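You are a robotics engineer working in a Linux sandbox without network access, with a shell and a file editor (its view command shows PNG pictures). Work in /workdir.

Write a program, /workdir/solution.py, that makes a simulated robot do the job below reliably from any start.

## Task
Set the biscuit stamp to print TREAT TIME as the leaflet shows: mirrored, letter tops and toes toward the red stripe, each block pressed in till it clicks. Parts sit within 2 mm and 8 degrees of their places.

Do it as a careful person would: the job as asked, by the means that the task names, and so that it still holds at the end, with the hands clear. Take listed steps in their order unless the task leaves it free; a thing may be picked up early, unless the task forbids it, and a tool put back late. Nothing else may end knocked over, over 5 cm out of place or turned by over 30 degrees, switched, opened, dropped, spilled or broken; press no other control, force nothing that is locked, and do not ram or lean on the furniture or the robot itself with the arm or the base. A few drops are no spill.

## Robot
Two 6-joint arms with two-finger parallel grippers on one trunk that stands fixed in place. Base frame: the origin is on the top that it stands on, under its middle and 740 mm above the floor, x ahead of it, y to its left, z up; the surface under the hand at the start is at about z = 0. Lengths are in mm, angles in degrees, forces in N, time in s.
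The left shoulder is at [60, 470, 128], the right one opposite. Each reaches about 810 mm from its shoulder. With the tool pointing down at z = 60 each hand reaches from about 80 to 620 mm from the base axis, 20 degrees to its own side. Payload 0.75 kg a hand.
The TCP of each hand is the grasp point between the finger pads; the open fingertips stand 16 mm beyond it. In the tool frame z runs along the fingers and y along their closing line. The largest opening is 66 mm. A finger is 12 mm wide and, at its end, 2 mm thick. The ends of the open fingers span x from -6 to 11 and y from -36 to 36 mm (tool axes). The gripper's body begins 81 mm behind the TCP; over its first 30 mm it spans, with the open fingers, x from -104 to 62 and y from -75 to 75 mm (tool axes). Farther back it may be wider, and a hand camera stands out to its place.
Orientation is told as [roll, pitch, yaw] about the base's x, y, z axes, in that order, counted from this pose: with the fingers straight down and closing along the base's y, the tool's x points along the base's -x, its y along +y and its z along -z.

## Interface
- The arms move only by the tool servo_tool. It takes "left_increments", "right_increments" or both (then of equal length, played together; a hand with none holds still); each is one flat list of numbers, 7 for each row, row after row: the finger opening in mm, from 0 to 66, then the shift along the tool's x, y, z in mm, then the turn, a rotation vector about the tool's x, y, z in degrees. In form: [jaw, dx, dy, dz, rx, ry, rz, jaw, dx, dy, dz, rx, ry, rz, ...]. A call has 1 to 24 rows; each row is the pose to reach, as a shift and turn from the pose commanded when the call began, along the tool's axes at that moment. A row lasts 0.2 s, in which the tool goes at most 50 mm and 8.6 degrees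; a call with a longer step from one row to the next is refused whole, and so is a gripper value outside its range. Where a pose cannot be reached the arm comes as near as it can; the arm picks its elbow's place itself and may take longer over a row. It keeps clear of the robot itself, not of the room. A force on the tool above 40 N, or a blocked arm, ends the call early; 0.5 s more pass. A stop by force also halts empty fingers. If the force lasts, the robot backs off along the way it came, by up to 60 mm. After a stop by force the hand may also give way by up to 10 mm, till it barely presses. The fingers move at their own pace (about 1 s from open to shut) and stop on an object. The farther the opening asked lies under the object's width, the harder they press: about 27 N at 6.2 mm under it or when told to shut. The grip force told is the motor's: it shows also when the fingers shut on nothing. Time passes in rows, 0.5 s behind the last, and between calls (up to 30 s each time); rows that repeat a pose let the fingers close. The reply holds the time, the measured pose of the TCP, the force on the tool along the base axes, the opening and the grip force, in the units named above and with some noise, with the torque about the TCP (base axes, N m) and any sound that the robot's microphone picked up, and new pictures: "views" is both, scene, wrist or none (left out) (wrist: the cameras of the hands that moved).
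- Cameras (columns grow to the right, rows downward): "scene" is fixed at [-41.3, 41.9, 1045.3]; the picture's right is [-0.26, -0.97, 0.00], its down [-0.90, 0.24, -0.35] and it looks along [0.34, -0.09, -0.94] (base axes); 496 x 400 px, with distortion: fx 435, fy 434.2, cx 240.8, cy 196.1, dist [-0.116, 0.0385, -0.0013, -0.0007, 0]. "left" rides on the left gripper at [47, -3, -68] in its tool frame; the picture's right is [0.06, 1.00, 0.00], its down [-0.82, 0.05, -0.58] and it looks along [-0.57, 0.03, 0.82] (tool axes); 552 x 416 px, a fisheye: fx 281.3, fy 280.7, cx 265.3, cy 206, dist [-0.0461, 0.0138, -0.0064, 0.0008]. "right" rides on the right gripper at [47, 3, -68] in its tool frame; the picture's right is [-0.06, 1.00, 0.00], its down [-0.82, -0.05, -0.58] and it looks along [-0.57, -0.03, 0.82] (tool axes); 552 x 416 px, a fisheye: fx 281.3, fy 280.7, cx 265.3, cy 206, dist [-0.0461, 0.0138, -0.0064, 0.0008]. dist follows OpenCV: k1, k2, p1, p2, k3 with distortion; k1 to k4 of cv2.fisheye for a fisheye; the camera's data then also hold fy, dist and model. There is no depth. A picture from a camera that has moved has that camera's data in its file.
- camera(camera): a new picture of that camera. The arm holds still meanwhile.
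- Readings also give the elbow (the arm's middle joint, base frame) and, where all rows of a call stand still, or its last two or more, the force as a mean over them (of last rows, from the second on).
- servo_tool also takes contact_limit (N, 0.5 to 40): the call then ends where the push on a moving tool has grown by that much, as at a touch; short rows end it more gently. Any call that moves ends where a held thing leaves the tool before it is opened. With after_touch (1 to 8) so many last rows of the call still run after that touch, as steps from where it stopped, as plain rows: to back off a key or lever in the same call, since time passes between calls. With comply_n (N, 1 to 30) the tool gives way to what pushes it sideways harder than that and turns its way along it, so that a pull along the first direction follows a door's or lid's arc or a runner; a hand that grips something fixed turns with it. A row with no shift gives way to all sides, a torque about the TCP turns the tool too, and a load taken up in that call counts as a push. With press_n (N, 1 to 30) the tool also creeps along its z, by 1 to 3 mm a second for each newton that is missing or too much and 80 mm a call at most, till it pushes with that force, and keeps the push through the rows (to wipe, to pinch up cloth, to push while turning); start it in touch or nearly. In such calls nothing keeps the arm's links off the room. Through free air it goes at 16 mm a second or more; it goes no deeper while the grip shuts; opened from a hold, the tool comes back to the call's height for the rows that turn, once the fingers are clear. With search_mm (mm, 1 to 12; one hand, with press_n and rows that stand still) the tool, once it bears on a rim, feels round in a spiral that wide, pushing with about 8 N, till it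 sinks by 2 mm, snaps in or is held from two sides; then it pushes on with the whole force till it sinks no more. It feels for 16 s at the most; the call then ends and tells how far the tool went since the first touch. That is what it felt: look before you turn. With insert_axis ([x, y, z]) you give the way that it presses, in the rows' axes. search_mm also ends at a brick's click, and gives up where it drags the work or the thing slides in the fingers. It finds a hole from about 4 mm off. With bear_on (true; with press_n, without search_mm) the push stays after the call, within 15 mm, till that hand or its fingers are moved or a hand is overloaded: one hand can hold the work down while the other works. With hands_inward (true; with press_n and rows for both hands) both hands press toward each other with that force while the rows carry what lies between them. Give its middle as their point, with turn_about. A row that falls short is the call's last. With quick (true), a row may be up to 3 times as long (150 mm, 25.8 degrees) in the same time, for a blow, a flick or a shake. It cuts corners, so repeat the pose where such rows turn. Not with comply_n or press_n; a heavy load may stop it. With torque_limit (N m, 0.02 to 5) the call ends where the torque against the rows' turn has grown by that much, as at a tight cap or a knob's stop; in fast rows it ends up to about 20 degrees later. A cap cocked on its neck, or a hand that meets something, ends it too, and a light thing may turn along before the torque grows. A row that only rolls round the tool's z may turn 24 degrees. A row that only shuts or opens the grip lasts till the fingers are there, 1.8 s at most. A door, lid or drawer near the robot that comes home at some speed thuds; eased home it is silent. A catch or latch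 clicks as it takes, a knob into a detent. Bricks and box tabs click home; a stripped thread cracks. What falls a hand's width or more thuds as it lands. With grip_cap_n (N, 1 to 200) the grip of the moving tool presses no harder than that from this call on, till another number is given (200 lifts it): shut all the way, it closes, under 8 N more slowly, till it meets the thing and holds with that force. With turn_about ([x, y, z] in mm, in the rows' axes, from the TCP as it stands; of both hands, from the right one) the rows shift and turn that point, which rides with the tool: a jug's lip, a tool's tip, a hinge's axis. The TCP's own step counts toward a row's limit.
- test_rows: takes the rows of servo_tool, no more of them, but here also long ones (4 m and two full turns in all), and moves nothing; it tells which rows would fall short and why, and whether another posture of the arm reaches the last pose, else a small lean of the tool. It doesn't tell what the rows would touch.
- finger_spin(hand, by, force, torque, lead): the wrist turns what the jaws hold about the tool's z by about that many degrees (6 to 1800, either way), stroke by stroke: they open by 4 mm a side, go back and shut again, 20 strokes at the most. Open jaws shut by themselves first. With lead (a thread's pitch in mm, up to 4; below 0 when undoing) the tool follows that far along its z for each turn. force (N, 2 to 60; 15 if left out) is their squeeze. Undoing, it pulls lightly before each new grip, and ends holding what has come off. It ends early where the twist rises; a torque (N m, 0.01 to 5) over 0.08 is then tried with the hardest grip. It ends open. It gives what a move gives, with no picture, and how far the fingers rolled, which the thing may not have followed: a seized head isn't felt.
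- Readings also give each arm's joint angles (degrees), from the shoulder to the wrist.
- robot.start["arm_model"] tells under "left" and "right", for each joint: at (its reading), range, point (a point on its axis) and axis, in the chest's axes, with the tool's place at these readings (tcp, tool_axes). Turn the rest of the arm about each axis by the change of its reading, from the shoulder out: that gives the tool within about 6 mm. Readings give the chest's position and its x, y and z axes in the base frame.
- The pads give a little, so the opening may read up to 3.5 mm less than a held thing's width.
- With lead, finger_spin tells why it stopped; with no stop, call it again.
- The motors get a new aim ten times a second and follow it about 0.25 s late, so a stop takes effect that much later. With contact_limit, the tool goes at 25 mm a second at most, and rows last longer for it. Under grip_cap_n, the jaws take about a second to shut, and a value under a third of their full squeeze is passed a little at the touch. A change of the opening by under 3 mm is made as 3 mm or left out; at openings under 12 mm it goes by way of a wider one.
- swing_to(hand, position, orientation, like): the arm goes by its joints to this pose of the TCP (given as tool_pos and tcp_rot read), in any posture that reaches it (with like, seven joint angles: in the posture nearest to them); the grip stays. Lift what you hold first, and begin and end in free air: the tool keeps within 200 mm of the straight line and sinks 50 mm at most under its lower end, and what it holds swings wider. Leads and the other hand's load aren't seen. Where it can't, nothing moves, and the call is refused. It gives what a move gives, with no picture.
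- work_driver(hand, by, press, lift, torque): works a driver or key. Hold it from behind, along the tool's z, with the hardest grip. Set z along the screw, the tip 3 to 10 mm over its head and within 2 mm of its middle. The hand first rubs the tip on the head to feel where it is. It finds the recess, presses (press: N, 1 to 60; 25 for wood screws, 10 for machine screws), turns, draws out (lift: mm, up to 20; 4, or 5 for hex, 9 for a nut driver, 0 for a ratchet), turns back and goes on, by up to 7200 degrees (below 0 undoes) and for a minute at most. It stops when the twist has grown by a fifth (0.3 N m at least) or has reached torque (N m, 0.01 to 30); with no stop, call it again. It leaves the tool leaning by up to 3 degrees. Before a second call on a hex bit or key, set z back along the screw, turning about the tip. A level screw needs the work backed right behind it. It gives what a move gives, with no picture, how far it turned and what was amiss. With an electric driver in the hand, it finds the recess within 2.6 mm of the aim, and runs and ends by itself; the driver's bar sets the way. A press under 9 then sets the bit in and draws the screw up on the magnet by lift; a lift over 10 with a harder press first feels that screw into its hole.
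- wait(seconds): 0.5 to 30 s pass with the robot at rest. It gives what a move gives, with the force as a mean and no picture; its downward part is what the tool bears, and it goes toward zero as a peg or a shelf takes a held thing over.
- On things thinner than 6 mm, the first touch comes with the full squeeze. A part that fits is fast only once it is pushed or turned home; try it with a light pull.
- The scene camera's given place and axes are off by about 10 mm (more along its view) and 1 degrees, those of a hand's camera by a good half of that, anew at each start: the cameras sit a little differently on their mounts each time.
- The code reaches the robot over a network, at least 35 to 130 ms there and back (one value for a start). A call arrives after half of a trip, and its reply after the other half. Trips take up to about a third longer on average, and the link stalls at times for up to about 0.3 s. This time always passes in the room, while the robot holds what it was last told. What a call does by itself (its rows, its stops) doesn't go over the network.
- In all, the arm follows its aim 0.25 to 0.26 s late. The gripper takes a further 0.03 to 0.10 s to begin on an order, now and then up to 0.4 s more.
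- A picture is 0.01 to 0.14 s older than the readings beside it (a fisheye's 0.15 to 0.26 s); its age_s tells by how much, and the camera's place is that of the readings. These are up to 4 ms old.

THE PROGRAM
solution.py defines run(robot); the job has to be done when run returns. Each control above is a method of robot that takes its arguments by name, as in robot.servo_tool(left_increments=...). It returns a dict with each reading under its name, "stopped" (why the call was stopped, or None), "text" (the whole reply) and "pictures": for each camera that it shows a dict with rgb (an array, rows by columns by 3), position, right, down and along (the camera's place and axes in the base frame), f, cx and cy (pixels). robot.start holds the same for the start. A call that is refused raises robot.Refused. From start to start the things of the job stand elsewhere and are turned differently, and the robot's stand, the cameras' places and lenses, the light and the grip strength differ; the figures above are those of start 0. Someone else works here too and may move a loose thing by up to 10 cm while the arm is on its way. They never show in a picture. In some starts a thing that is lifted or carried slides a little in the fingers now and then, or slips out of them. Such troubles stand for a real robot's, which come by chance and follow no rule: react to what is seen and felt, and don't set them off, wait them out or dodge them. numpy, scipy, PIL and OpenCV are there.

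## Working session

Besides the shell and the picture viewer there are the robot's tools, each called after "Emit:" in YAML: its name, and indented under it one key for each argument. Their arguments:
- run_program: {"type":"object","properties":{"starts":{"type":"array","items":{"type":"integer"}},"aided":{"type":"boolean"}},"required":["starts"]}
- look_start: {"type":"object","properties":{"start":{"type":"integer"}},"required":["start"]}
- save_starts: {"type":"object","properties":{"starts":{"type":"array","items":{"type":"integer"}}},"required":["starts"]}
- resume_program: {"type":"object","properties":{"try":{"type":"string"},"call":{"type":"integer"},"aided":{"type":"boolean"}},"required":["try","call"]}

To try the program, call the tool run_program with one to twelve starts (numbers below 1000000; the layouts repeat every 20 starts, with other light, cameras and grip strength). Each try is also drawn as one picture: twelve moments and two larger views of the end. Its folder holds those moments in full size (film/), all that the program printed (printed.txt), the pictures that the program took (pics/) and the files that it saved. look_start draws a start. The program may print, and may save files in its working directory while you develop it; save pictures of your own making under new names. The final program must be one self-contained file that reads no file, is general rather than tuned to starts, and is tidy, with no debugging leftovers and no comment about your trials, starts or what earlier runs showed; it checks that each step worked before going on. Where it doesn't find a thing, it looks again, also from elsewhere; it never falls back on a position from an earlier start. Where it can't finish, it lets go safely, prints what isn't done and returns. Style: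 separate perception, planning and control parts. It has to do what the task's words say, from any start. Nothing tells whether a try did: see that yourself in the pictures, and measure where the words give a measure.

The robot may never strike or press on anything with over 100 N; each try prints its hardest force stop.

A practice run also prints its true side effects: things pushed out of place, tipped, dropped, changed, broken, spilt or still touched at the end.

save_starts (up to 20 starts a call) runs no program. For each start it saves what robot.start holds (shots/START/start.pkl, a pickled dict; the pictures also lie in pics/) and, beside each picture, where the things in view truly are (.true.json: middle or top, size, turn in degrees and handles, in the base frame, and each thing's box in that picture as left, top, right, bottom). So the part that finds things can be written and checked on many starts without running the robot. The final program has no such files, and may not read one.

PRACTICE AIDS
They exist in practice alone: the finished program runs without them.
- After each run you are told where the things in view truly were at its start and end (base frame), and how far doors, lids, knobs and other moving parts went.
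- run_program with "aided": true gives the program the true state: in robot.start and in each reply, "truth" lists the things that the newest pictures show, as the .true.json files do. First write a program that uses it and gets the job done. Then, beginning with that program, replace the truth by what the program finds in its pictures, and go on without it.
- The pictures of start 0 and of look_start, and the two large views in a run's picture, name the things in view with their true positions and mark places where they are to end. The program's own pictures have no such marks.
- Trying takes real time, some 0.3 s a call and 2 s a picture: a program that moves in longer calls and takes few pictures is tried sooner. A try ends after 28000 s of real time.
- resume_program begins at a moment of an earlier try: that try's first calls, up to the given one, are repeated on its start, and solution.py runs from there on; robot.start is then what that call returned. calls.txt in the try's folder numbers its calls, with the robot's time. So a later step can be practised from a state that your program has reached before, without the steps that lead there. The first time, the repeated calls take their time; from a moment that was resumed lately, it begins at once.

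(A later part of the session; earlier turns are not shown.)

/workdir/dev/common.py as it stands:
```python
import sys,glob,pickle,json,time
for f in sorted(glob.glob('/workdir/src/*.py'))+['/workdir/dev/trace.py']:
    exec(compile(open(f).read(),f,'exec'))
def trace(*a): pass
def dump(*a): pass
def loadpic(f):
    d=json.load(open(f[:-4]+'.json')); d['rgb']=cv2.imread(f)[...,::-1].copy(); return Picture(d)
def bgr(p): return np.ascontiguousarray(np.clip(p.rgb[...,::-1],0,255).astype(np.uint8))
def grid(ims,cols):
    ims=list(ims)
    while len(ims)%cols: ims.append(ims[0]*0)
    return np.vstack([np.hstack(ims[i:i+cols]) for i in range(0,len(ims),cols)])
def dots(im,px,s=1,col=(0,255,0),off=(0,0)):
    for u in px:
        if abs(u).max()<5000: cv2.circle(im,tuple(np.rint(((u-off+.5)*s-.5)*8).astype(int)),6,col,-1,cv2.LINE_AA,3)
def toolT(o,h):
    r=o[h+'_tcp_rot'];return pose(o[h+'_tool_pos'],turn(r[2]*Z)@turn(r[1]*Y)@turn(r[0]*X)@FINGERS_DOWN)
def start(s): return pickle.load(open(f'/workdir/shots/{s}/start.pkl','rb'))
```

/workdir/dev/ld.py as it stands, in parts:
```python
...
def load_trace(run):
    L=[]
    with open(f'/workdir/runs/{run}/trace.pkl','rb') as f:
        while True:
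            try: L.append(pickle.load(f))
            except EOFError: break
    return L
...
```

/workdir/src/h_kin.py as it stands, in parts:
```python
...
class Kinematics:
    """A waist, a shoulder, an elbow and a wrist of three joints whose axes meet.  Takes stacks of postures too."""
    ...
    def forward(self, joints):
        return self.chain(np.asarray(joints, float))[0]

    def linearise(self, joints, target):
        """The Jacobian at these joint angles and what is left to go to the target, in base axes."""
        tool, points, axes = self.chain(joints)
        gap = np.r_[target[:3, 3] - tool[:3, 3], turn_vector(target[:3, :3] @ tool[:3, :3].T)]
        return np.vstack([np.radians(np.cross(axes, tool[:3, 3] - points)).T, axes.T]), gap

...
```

View /workdir/v/a.png

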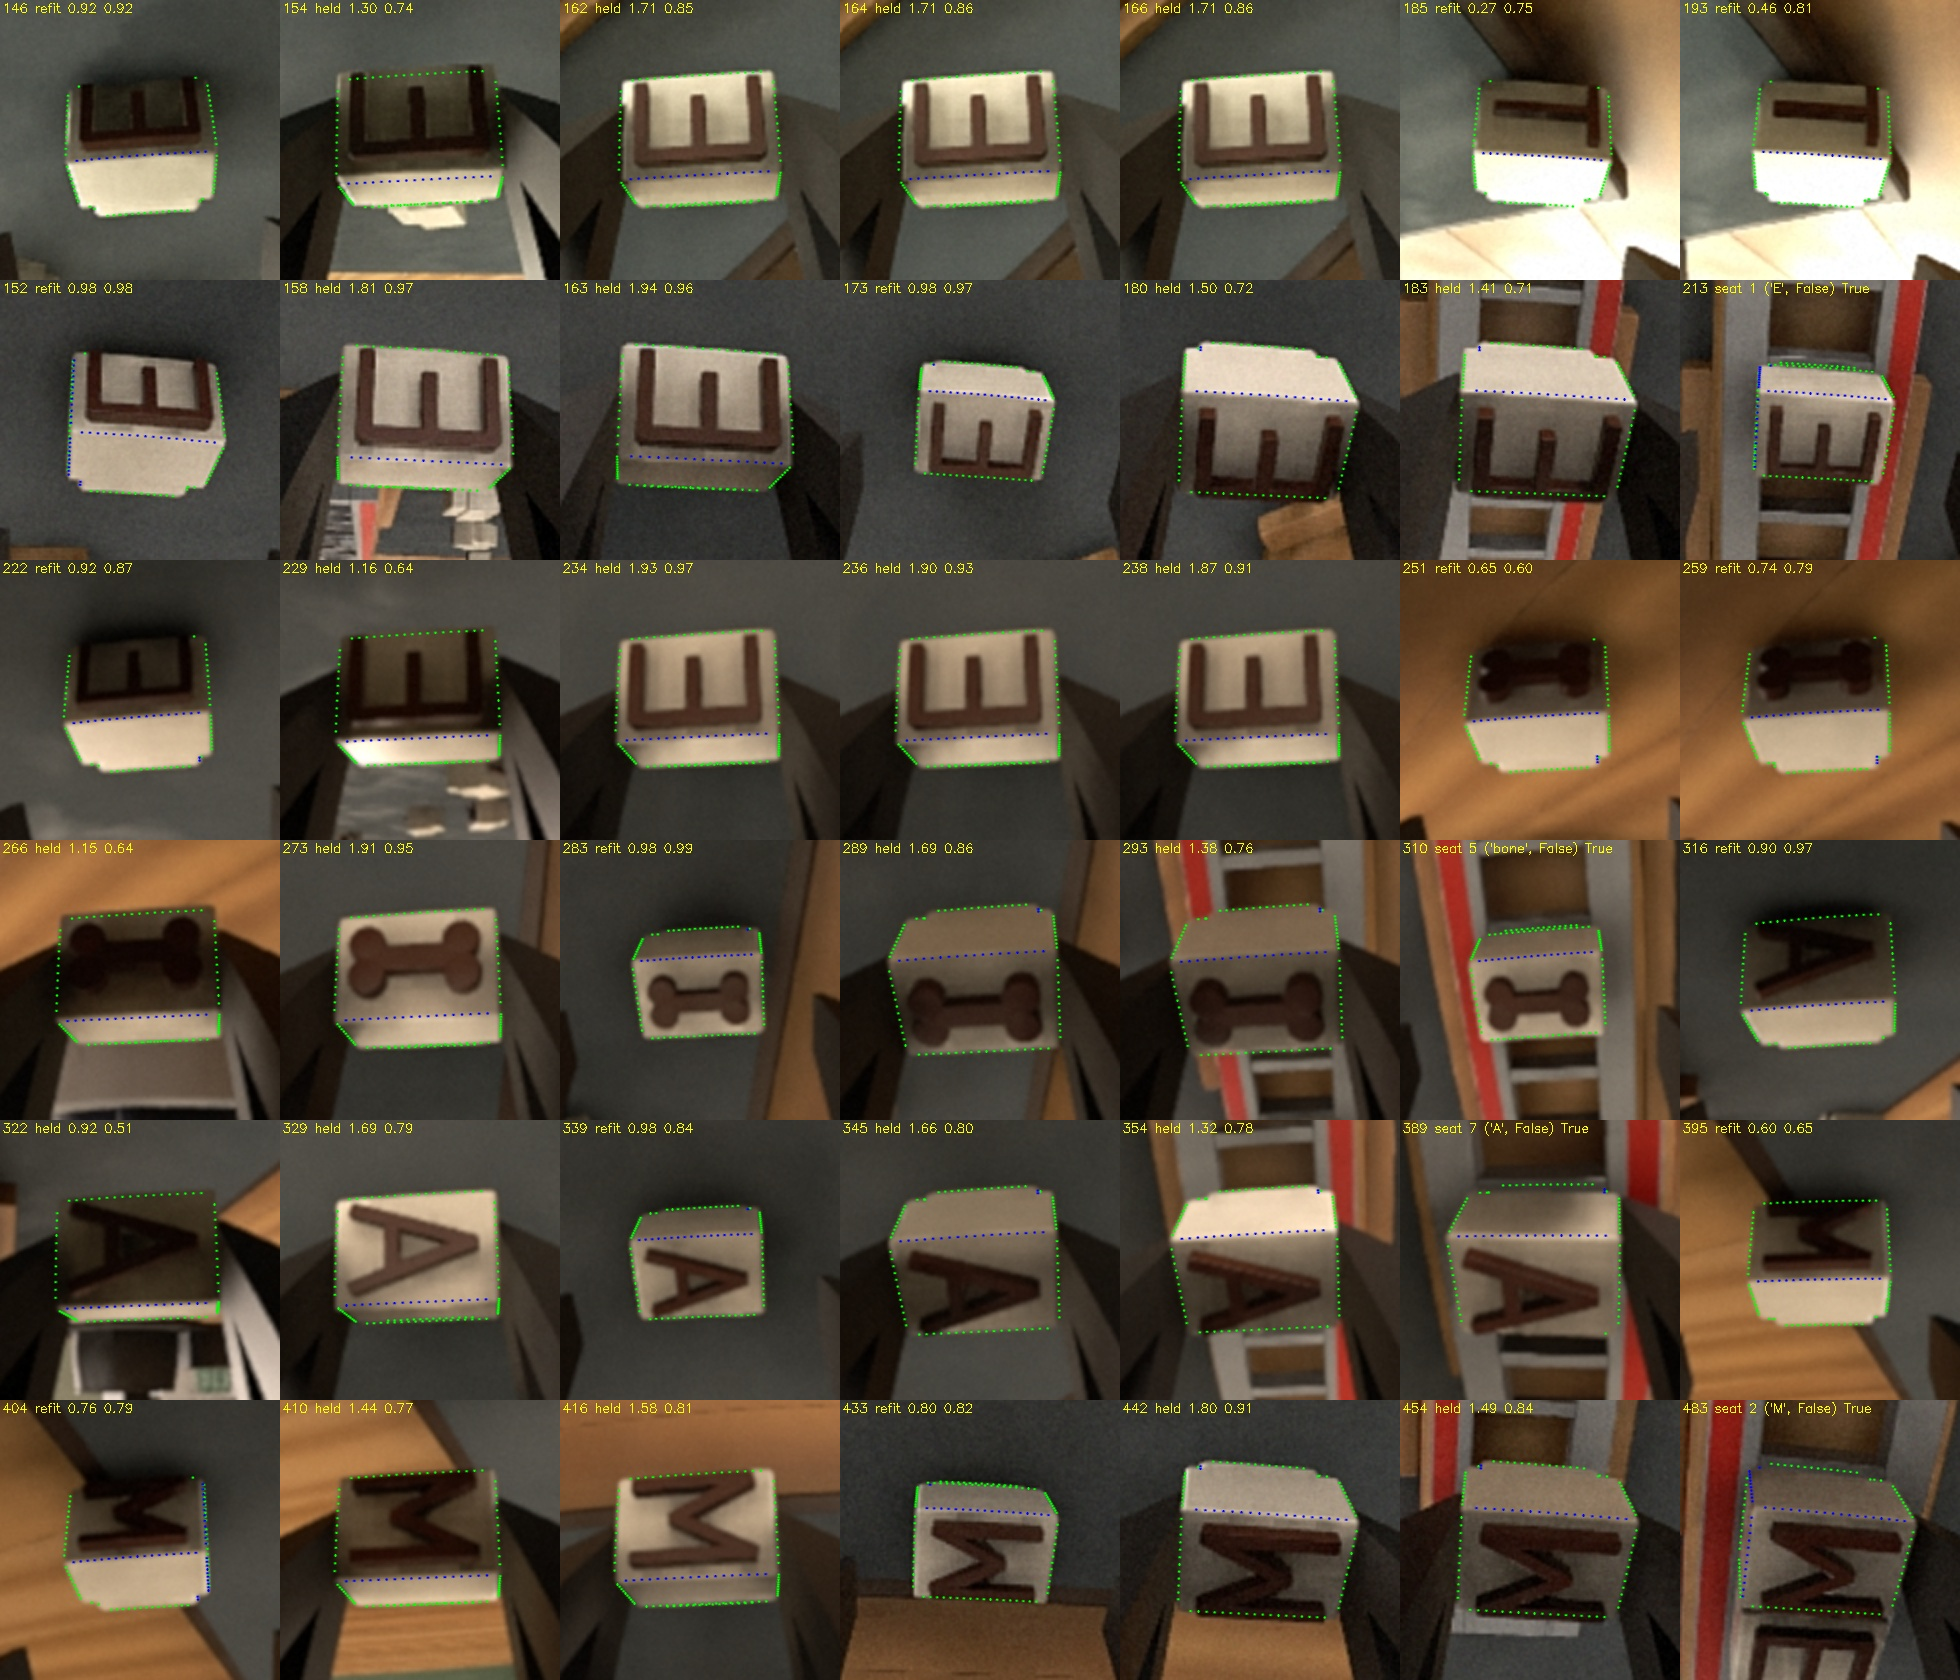

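```bash
cd /workdir; cat > dev/calls.py <<'E'
exec(open('/workdir/dev/ld.py').read())
run,t0,t1=sys.argv[1],float(sys.argv[2]),float(sys.argv[3])
L=load_trace(run); st=[d for t,d in L if t=='start'][0]; K={h:Kinematics(st,h) for h in('left','right')}
for t,d in L:
    if t=='call' and t0<=d['reply']['t']<=t1:
        h=d['hand'];r=d['reply'];k=K[h]
        print(r['t'],h[0],len(d['aims']),'aim',k.forward(d['aims'][-1]+d['cal'][:6])[:3,3].round(1),'is',k.forward(d['joints']+d['cal'][:6])[:3,3].round(1),'trail',(d['aims'][-1]-d['joints']).round(1),'F',np.array(r[h+'_force']),'op',r[h+'_opening'],{a:b for a,b in d['opt'].items() if a!='insert_axis'},r.get('heard') or '',(r['stopped'] or '')[16:70])
E
python dev/calls.py 011_start2 354 394; echo; python dev/calls.py 011_start1 187 232; echo; python dev/calls.py 011_start1 299 320
```

```text
354.5 r 1 aim [231.1   2.   90.1] is [231.9   1.4  93.4] trail [ 0.2  0.5 -0.2 -0.1  0.1  0.3] F [-2.  -8.8 -0.4] op 22.8 {'views': 'wrist'}  
355.9 r 2 aim [231.9   1.3  96.1] is [230.9   2.8  89.3] trail [-0.3 -1.2  0.7  0.3 -0.4 -0.4] F [3.7 9.8 0.4] op 22.8 {}  
356.9 r 2 aim [231.4  -0.9  98. ] is [230.5   1.8  92.6] trail [-0.3 -0.7  0.2  0.3  0.5 -0.4] F [ 3.2  8.3 -1.6] op 22.8 {}  
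357.9 r 2 aim [234.7   1.9  92.4] is [232.1   1.4  92.9] trail [-0.2  0.   0.1 -0.1 -0.5 -0. ] F [-2.  -3.6 -1.9] op 22.8 {}  
359.1 r 3 aim [230.3   1.2  75.3] is [231.3   2.9  84.4] trail [ 0.   0.9  0.3  0.1 -0.1  0.1] F [1.4 1.6 2.7] op 22.8 {}  
360.1 r 2 aim [231.3   0.6  84.4] is [230.8   1.3  84.5] trail [ 0.   0.   0.  -0.2  0.1 -0.2] F [ 0.3  2.5 -1.2] op 22.8 {}  
361.1 r 2 aim [232.1   2.3  84.4] is [231.5   1.4  84.5] trail [ 0.   0.   0.  -0.1 -0.3 -0.2] F [ 0.2  0.  -1.1] op 22.8 {}  
362.4 r 3 aim [230.2   0.5  66.3] is [231.1   2.7  75.1] trail [-0.   0.7  0.6  0.  -0.3 -0.1] F [0.3 0.9 2.7] op 22.8 {}  
363.4 r 2 aim [231.6   1.2  82.2] is [231.5   0.8  75.1] trail [ 0.  -0.8  0.  -0.   0.   0.2] F [ 3.   8.5 -1.1] op 22.8 {}  
364.4 r 2 aim [231.    2.6  75.4] is [231.6   1.7  75.5] trail [-0.   0.  -0.   0.3 -0.2  0. ] F [ 0.9  1.3 -0.2] op 22.8 {}  
365.6 r 3 aim [229.8  -0.3  59.2] is [230.6   1.6  68.8] trail [0.  1.  0.2 0.  0.  0.2] F [0.8 1.1 2.7] op 22.8 {}  
383.1 r 2 aim [229.6   0.   59.6] is [229.2   1.7  66.2] trail [-0.6  1.6 -1.4  1.2  1.9 -3.1] F [11.1  3.7 10.2] op 22.8 {'press_n': 22, 'search_mm': 3}  
385.3 r 8 aim [229.2   1.7  66.2] is [229.4   1.9  64.8] trail [-0.   0.5 -1.2  0.1  1.6  0.3] F [ 5.7 -9.5 30.9] op 23.0 {'press_n': 30} snap 
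386.7 r 3 aim [229.4   1.9  64.8] is [233.2   2.2  59.7] trail [ 0.4 -0.4 -0.3  0.1  1.   0.4] F [ 9.6 -3.6 24.5] op 38.5 {}  
388.1 r 4 aim [233.7   3.6  97.4] is [218.1   4.   63.4] trail [-1.5 -2.7 -2.1 -0.6  2.2 -0.3] F [ 4.1 -1.6 -0.7] op 40.5 {}  
388.9 r 1 aim [233.4   3.   83.2] is [217.9   3.9  63.6] trail [-1.5 -1.4 -1.5 -0.6  1.2 -0.3] F [ 3.  -2.1 -1.1] op 40.5 {'views': 'wrist'}  
393.2 r 15 aim [ 220.6 -283.7   52.5] is [ 201.8 -275.6   45.6] trail [-4.2 -0.8 -0.1 -1.8  0.5 -0.7] F [0.  0.7 3.6] op 39.9 {} pop 

187.2 l 1 aim [362.1  15.3  75.3] is [360.8  16.8  64.6] trail [ 0.  -0.9 -0.4 -0.1  0.2  0.1] F [-1.1  0.3 -4. ] op 22.8 {'views': 'wrist'}  
190.3 l 12 aim [292.1 -23.3 104.3] is [293.4 -20.4  92.8] trail [ 0.2 -0.8 -0.7  0.1  0.3 -0.1] F [ 0.3 -0.7 -3.7] op 22.8 {}  
193.3 l 12 aim [230.7 -43.1  83.2] is [232.8 -42.5  92.3] trail [ 0.1  1.3 -0.6  0.4  0.4  0. ] F [-0.9  3.2  0.9] op 22.8 {}  
194.1 l 1 aim [230.7 -42.5  82.3] is [232.8 -42.4  92.2] trail [ 0.1  1.1 -0.   0.3 -0.  -0.1] F [-1.3  2.4  1.3] op 22.8 {'views': 'wrist'}  
195.4 l 2 aim [234.  -44.6  82. ] is [234.8 -42.2  87.9] trail [ 0.   0.9 -0.6  0.3 -0.1  0.4] F [-3.5  8.1 -0.1] op 22.8 {}  
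196.4 l 2 aim [231.8 -46.4 102.4] is [233.1 -44.3  96. ] trail [ 0.1 -0.3 -0.6  0.3  0.3  0. ] F [ 3.3 -9.3  0. ] op 22.8 {}  
197.4 l 2 aim [232.3 -41.4  80.8] is [231.9 -40.9  87.5] trail [-0.   1.  -0.5 -0.   0.2  0.1] F [-1.9  6.  -0.5] op 22.8 {}  
198.7 l 3 aim [233.5 -44.9  76.1] is [233.5 -45.7  83. ] trail [-0.   0.5  0.5  0.  -0.5  0.1] F [-1.9  6.8  0.2] op 22.8 {}  
199.7 l 2 aim [232.6 -42.3  88. ] is [232.8 -43.5  81.6] trail [-0.  -0.8  0.1 -0.   0.4 -0. ] F [  3.5 -11.6  -0.1] op 22.8 {}  
200.7 l 2 aim [233.7 -45.4  89.7] is [232.9 -43.8  82. ] trail [-0.  -0.8 -0.1 -0.  -0.3 -0. ] F [ 1.5 -3.9 -1.1] op 22.8 {}  
201.9 l 3 aim [233.1 -43.7  72.3] is [233.5 -44.9  75.8] trail [-0.  -0.   0.7  0.  -0.5 -0.2] F [ 1.5 -7.2  2. ] op 22.8 {}  
202.9 l 2 aim [232.3 -41.3  64.4] is [233.  -43.3  72.9] trail [-0.   0.6  0.6  0.  -0.3 -0.2] F [-1.5  2.9  0.6] op 22.8 {}  
204.1 l 3 aim [232.9 -43.   64.2] is [233.2 -43.6  64.9] trail [ 0.  -0.   0.2  0.  -0.1 -0.1] F [  4.7 -10.1   3.8] op 22.8 {}  
221.6 l 2 aim [232.9 -43.   63.7] is [234.9 -42.8  65. ] trail [ 0.7  2.  -3.4 -1.4  3.8  2.6] F [ -5.6 -18.4   9.9] op 22.8 {'press_n': 22, 'search_mm': 3}  
223.8 l 8 aim [234.9 -42.8  65. ] is [234.5 -43.1  63.3] trail [ 0.1  1.  -2.2 -0.4  2.6  1.1] F [-10.   -2.7  34. ] op 23.0 {'press_n': 30} snap 
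225.2 l 3 aim [234.5 -43.1  63.3] is [241.1 -41.7  59.7] trail [ 0.7 -0.2 -0.3 -0.   0.7  0.9] F [-9.3 -2.  26.1] op 41.1 {}  
226.6 l 4 aim [242.5 -42.4  96.3] is [246.4 -33.4  62.6] trail [ 0.7 -2.5 -1.8 -0.   0.9  1.5] F [-10.6   5.2   1.8] op 41.1 {}  
227.4 l 1 aim [242.  -40.2  82.8] is [246.6 -33.3  62.7] trail [ 0.8 -1.4 -1.3 -0.1  0.7  0.6] F [-10.7   4.4   2. ] op 41.1 {'views': 'wrist'}  
231.1 l 11 aim [344.  273.  230.2] is [368.7 292.9 219.7] trail [ 3.8 -2.4  0.8  1.9  1.   0.7] F [ 6.3 -3.9  1.6] op 66.0 {}  

299.1 r 4 aim [ 235.8 -108.    99.9] is [ 234.  -110.3   90.7] trail [ 0.1 -0.9 -0.5 -0.4  0.2  0.3] F [ 0.1  1.1 -3.5] op 39.8 {}  
299.9 r 1 aim [ 235.4 -108.2   99. ] is [ 234.  -110.4   91.2] trail [ 0.1 -0.8 -0.5 -0.3  0.1  0.2] F [-0.3  2.  -3.9] op 39.8 {'views': 'wrist'}  
305.0 r 17 aim [ 266.1 -235.5  102.9] is [ 267.2 -235.2  102.1] trail [ 0.3 -0.6  0.5 -0.4 -0.6  0.9] F [5.4 4.2 0. ] op 39.8 {}  
308.8 r 17 aim [ 251.3 -354.    59.6] is [ 254.1 -344.2   62.3] trail [-1.4 -2.1  1.9 -0.9 -1.2  6.1] F [ 5.9  1.5 -0.2] op 39.8 {}  
309.6 r 2 aim [ 250.2 -356.8   58.2] is [ 254.7 -345.    62.3] trail [-1.8 -2.4  2.4 -1.  -1.1  5.2] F [ 4.6  0.7 -0.3] op 39.8 {}  
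311.0 r 4 aim [ 258.2 -343.9  100.4] is [ 256.2 -340.7   97.7] trail [ 0.  -1.4  0.4 -1.  -1.   2.4] F [ 0.4  2.2 -5. ] op 39.8 {}  
314.7 r 12 aim [ 255.3 -382.7  176.8] is [ 255.5 -379.9  171.3] trail [-0.1 -1.4 -0.2 -0.7  0.1  0.5] F [ 0.1  1.  -4.1] op 65.8 {}  
317.7 r 12 aim [ 228.  -454.7  256.7] is [ 231.8 -452.   251.3] trail [-0.2 -1.3 -0.3 -0.5  0.5  0.2] F [ 0.4  0.2 -3.9] op 65.8 {}  
```

```bash
cd /workdir; cat > dev/t26.py <<'E'
exec(open('/workdir/dev/ld.py').read())
import matplotlib
E
cat > dev/t26.py <<'E'
exec(open('/workdir/dev/ld.py').read())
for run,tmax in(('011_start0',1400),('011_start1',205),('011_start2',190)):
  L=load_trace(run); st=[d for t,d in L if t=='start'][0]
  for h in('left','right'):
    k=Kinematics(st,h); C=[d for t,d in L if t=='call' and d['hand']==h and d['reply']['t']<tmax][:150]
    # true commanded pose: chain the increments as sent; aim before each call is unknown but rows are increments from it
    tau=[];tr=[];Q=[]
    for d in C:
        r=d['reply'];J,_=k.linearise(d['joints'],np.eye(4))
        Jm=np.vstack([np.degrees(J[:3])/1000,J[3:]])
        tau.append(Jm.T@np.r_[r[h+'_force'],r[h+'_moment']]);tr.append(d['aims'][-1]-d['joints']);Q.append(d['joints'])
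    tau=np.array(tau);tr=np.array(tr)
    ok=np.abs(tr).max(1)<2.5
    print(run,h,len(tr),'slope',np.array([np.polyfit(tau[ok,j],tr[ok,j],1)[0] for j in range(6)]),'corr',np.array([np.corrcoef(tau[ok,j],tr[ok,j])[0,1] for j in range(6)]),'tau 5/95',np.percentile(tau,5,0),np.percentile(tau,95,0))
E
python dev/t26.py
```

```text
011_start0 left 150 slope [-0.39  0.17 -0.16 -0.41  0.09  0.65] corr [-0.62  0.12 -0.71 -0.39  0.3   0.07] tau 5/95 [-0.56 -0.24 -2.1  -0.22 -1.25 -0.03] [0.47 0.74 2.04 0.38 1.42 0.04]
011_start0 right 63 slope [-0.02 -0.27 -0.19 -0.54 -0.06  1.08] corr [-0.02 -0.42 -0.62 -0.23 -0.18  0.07] tau 5/95 [-0.36 -1.11 -2.15 -0.33 -1.52 -0.06] [0.65 1.35 2.51 0.27 1.78 0.05]
011_start1 left 69 slope [-0.03 -0.19 -0.11  0.06 -0.02 -2.82] corr [-0.03 -0.33 -0.39  0.03 -0.09 -0.19] tau 5/95 [-0.38 -1.5  -3.39 -0.24 -2.54 -0.04] [0.6  1.99 2.93 0.27 2.23 0.05]
011_start1 right 42 slope [-0.07 -0.24 -0.25 -0.38  0.02  1.52] corr [-0.09 -0.18 -0.8  -0.15  0.06  0.16] tau 5/95 [-0.35 -0.35 -2.18 -0.23 -1.33 -0.05] [0.33 0.58 1.96 0.15 1.39 0.04]
011_start2 left 63 slope [-0.06 -0.25 -0.21 -0.31 -0.01  0.15] corr [-0.07 -0.43 -0.81 -0.18 -0.04  0.01] tau 5/95 [-0.4  -1.05 -2.03 -0.36 -1.23 -0.05] [0.5  1.44 2.39 0.3  1.49 0.04]
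011_start2 right 38 slope [-0.08  0.37 -0.15 -1.17  0.04 -1.28] corr [-0.1   0.32 -0.81 -0.48  0.17 -0.12] tau 5/95 [-0.42 -0.23 -2.45 -0.18 -1.75 -0.05] [0.54 1.18 2.56 0.2  1.9  0.04]
```

```bash
cd /workdir; python - <<'E'
exec(open('/workdir/dev/ld.py').read())
L=load_trace('011_start1')
for t,d in L:
    if t=='call' and 304<d['reply']['t']<310: print(d['aims'][[0,len(d['aims'])//2,-3%len(d['aims']),-1]],d['joints']); print([l for l in d['reply']['text'].split('\n') if not l.startswith(('left','chest'))])
import collections
c=collections.Counter()
for run in('011_start0','011_start1','011_start2'):
  for t,d in load_trace(run):
    if t=='call':
        for l in d['reply']['text'].split('\n'):
            if not l.startswith(('left_','right_','chest','t:')): c[''.join(x for x in l if not x.isdigit())[:150]]+=1
for k,v in c.items(): print(v,k)
E
```

```text
[[ 62.7    8.87  98.83   2.63  70.79 -26.15]
 [ 49.9   -1.24 114.95  13.27  60.84   7.15]
 [ 40.4   -8.81 126.4   20.76  53.68  32.13]
 [ 37.24 -11.34 130.21  23.26  51.3   40.45]] [ 36.91 -10.7  129.71  23.62  51.91  39.51]
['t: 305.0', 'right_tool_pos: [264.7, -237.7, 102.8]', 'right_tcp_rot: [20.2, 7.8, -14.5]', 'right_force: [5.4, 4.2, 0.0]', 'right_moment: [-0.15, 0.1, 0.07]', 'right_opening: 39.8', 'right_grasp_force: 0.0', 'right_joint angles: [36.9, -10.7, 0.0, 129.7, 23.6, 51.9, 39.5]', 'right_elbow: [61.9, -468.0, 433.9]', "right joints allow a turn about the tool's z of: [130.0, -210.0]"]
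[[ 35.65 -12.6  132.12  24.51  50.11  44.62]
 [ 22.99 -22.71 147.37  34.51  40.56  77.91]
 [ 13.49 -30.28 158.82  42.    33.41 102.89]
 [ 11.9  -31.55 160.72  43.25  32.21 107.05]] [ 13.33 -29.4  158.79  44.11  33.41 101.  ]
['t: 308.8', 'right_tool_pos: [251.9, -345.9, 61.5]', 'right_tcp_rot: [0.6, 33.3, -121.4]', 'right_force: [5.9, 1.5, -0.2]', 'right_moment: [-0.02, 0.1, 0.12]', 'right_opening: 39.8', 'right_grasp_force: 0.1', 'right_joint angles: [13.3, -29.4, 0.0, 158.8, 44.1, 33.4, 101.0]', 'right_elbow: [-33.0, -492.0, 418.9]', "right hand out of reach, approached as far as the arm can: row 16 (row 16: the arm would meet the robot's body; short by 8.0 mm and 7.0 degrees)", "right joints allow a turn about the tool's z of: [70.0, -270.0]"]
[[ 11.6  -32.02 161.25  42.78  31.86 107.33]
 [ 11.6  -32.02 161.25  42.78  31.86 107.33]
 [ 11.6  -32.02 161.25  42.78  31.86 107.33]
 [ 11.6  -32.02 161.25  42.78  31.86 107.33]] [ 13.41 -29.59 158.89  43.81  33.01 102.1 ]
['t: 309.6', 'right_tool_pos: [252.5, -346.9, 61.5]', 'right_tcp_rot: [0.5, 33.3, -122.3]', 'right_force: [4.6, 0.7, -0.3]', 'right_moment: [0.08, 0.12, 0.02]', 'right_opening: 39.8', 'right_grasp_force: 0.0', 'right_joint angles: [13.4, -29.6, 0.0, 158.9, 43.8, 33.0, 102.1]', 'right_elbow: [-33.9, -492.1, 418.1]', "right hand out of reach, approached as far as the arm can: row 1 (row 1: the arm would meet the robot's body; short by 7.0 mm and 4.0 degrees)", "right joints allow a turn about the tool's z of: [0.0, -270.0]"]
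780 left joints allow a turn about the tool's z of: [., -.]
301 right joints allow a turn about the tool's z of: [., -.]
1 the left tool went since the first touch: [., ., .]
6 heard: snap
2 right joints allow a turn about the tool's z of: [., .]
1 the right tool went since the first touch: [., ., -.]
2 stopped in row  (right hand): it sank and bears again, or is held from two sides; the commanded pose is now the measured one
2 right hand out of reach, approached as far as the arm can: row  (row : the arm would meet the robot's body; short by . mm and . degrees)
2 the left tool went since the first touch: [., -., .]
146 stops so far: , the hardest at  N
1 stopped in row  (left hand): the force on the tool passed its limit at  N (the readings are from after the stop); the commanded pose is now the measur
1 the right tool went since the first touch: [-., ., -.]
1 the right tool went since the first touch: [-., -., .]
1 heard: pop
```

```bash
cd /workdir && wc -l src/*.py && cat b.sh && cat dev/ed.py && cat src/k_arm.py
```

```text
   99 src/a_head.py
   43 src/b_models.py
  159 src/c_picture.py
   92 src/d_bar.py
   45 src/e_fingers.py
  231 src/f_blocks.py
   57 src/g_glyph.py
   54 src/g_stock.py
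  133 src/h_kin.py
  143 src/i_paths.py
  139 src/j_plan.py
  151 src/k_arm.py
  364 src/l_job.py
 1710 total
#!/bin/bash
# dev build: sources + trace + extra files
cd /workdir; cat src/*.py dev/trace.py "$@" > solution.py; python -m py_compile solution.py
import os; os.chdir('/workdir')
def sub(f,a,b,n=1):
    f='src/'+f if not f.startswith('dev') else f
    s=open(f).read(); assert a in s,(f,a); open(f,'w').write(s.replace(a,b,n))
# =============================================================================
# Control
# =============================================================================

class Trouble(Exception):
    """A step didn't work; the job looks again and goes on if it can."""


OPEN = 66.0
FRICTION_LAG = np.array([0.25, 0.8, 0.55, 0.3, 0.4, 0.3])     # degrees that each joint trails its aim, at first


def told_pose(reply, hand):
    roll, pitch, yaw = reply[hand + "_tcp_rot"]
    return pose(reply[hand + "_tool_pos"], turn(yaw * Z) @ turn(pitch * Y) @ turn(roll * X) @ FINGERS_DOWN)


class Arm:
    """One arm, moved in true base coordinates, with its joints' friction made up for."""

    def __init__(self, robot, hand):
        self.robot, self.hand = robot, hand
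        self.side = 1 if hand == "left" else -1
        self.kinematics = Kinematics(robot.start, hand)
        first = Picture(robot.start["pictures"][hand])
        self.told_mount = inverse(told_pose(robot.start, hand)) @ first.told
        self.calibration = Calibration(self.kinematics, self.told_mount)
        self.jaw = min(OPEN, robot.start[hand + "_opening"])
        self.lag = {1: FRICTION_LAG.copy(), -1: -FRICTION_LAG}
        self.sounds = []
        self._read(robot.start)
        self.aim = self.joints.copy()

    # ---- readings ----

    def _read(self, reply):
        joints = np.array(reply[self.hand + "_joint angles"], float)[JOINTS]
        jacobian, gap = self.kinematics.linearise(joints, told_pose(reply, self.hand))
        weighted = jacobian.T / np.r_[[0.2] * 3, [0.06] * 3] ** 2
        self.joints = joints + np.linalg.solve(weighted @ jacobian + np.eye(6) / 0.035 ** 2, weighted @ gap)
        self.opening = reply[self.hand + "_opening"]
        self.force = np.array(reply[self.hand + "_force"], float)
        self.reply = reply
        if reply.get("heard"):
            self.sounds.append(str(reply["heard"]))

    @property
    def true_joints(self):
        return self.joints + self.calibration.offsets

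    @property
    def tool(self):
        return self.kinematics.forward(self.true_joints)

    def look(self):
        """A picture from the hand's camera, placed by the calibration, with the fingers masked."""
        self._send([self.aim], views="wrist")
        picture = Picture(self.reply["pictures"][self.hand])
        picture.joints, picture.tool = self.joints, self.tool
        picture.frame = self.calibration.camera(self.joints)
        cover_fingers(picture, self.calibration.mount(), self.opening)
        return picture

    # ---- moves ----

    def _send(self, aims, jaws=None, **options):
        """One call through these joint aims; returns whether it ran to its end."""
        base = inverse(self.kinematics.forward(self.aim))
        jaws = [self.jaw] * len(aims) if jaws is None else jaws
        rows = [float(value) for jaw, aim in zip(jaws, aims)
                for value in (jaw, *untwist(base @ self.kinematics.forward(aim)))]
        self._read(self.robot.servo_tool(**{self.hand + "_increments": rows}, **options))
        self.jaw = jaws[-1]
        trace("call", self, aims, options)
        if self.reply["stopped"] or "press_n" in options:
            self.aim = self.joints.copy()
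            return not self.reply["stopped"]
        self.aim = np.array(aims[-1])
        return True

    def _learn_lag(self, before, ways):
        """Note how far each joint that was sent one way came to rest behind its aim."""
        trail = self.aim - self.joints
        for j, way in enumerate(ways):
            if way:
                moved = (self.joints[j] - before[j]) * way > 0.06
                if moved or trail[j] * way > self.lag[way][j] * way:
                    self.lag[way][j] += (0.7 if moved else 1.0) * (trail[j] - self.lag[way][j])
                    width = np.clip((self.lag[way][j] - self.lag[-way][j]) * way, FRICTION_LAG[j], 3.5 * FRICTION_LAG[j])
                    self.lag[-way][j] = self.lag[way][j] - way * width
        middle = (self.lag[1] + self.lag[-1]) / 2
        self.aim = self.aim - middle
        self.lag = {way: lag - middle for way, lag in self.lag.items()}

    def _lead(self, ways):
        return np.where(ways > 0, self.lag[1], np.where(ways < 0, self.lag[-1], 0.0))

    def follow(self, path, jaw=None, **options):
        """Go through true joint angles, one a row; returns whether the end was reached unhindered."""
        if jaw is not None:
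            self.jaw = jaw
        path = np.array(path) - self.calibration.offsets
        last, ways, aims = self.joints, np.zeros(6, int), []
        turned = self.joints.copy()
        for joints in path:
            change = np.where(np.abs(joints - last) > 0.04, np.sign(joints - last), 0).astype(int)
            turned = np.where((change != 0) & (change != ways), last, turned)
            ways = np.where(change != 0, change, ways)
            last = np.where(change != 0, joints, last)
            aims.append(joints + self._lead(ways))
        aims.append(aims[-1])
        for part in np.array_split(np.array(aims), -(-len(aims) // 20)):
            if not self._send(part, **options):
                return False
        self._learn_lag(turned, ways)
        return True

    def line(self, target, step=12.0, **options):
        """Go straight to a pose that is near."""
        here, goal = self.true_joints, self.kinematics.posture(target)
        goal[5] = here[5] + wrap(goal[5] - here[5])
        if self.kinematics.room(goal) < -3:
            raise Trouble(f"the {self.hand} arm can't reach a pose on its way")
        goal += np.linalg.solve(*self.kinematics.linearise(goal, target))
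        return self.follow(sweep(self.kinematics, [here, goal], step)[1:], **options)

    def settle(self, target, within=0.8, tries=4):
        """Close in on a pose that is near; the light wrist joints take what is left sideways."""
        for _ in range(tries):
            jacobian, gap = self.kinematics.linearise(self.true_joints, target)
            if np.linalg.norm(gap[:2]) < within and abs(gap[2]) < 1.5 * within and np.abs(gap[3:]).max() < 1.0:
                return True
            weighted = jacobian.T / np.array([0.2, 0.2, 0.4, 0.5, 0.5, 0.3]) ** 2
            step = np.linalg.solve(weighted @ jacobian + np.diag(1 / np.array([0.15, 0.15, 0.25, 1, 1, 1]) ** 2)
                                   / (1 + np.linalg.norm(gap) ** 2), weighted @ gap)
            if not self.follow([self.true_joints + step]):
                return False
        return False

    def grip(self, jaw, **options):
        """Open or shut the jaws with the arm at rest."""
        return self._send([self.joints] * 3, jaws=[jaw] * 3, **options)

    def press(self, force, rows, **options):
        """Push straight down with that force."""
        true, _ = self.kinematics.linearise(self.true_joints, self.tool)
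        told, _ = self.kinematics.linearise(self.joints, self.tool)
        axis = self.kinematics.forward(self.aim)[:3, :3].T @ told[:3] @ np.linalg.solve(true, np.r_[-Z, 0, 0, 0])
        return self._send([self.aim] * rows, press_n=force, insert_axis=[float(a) for a in unit(axis)], **options)
```

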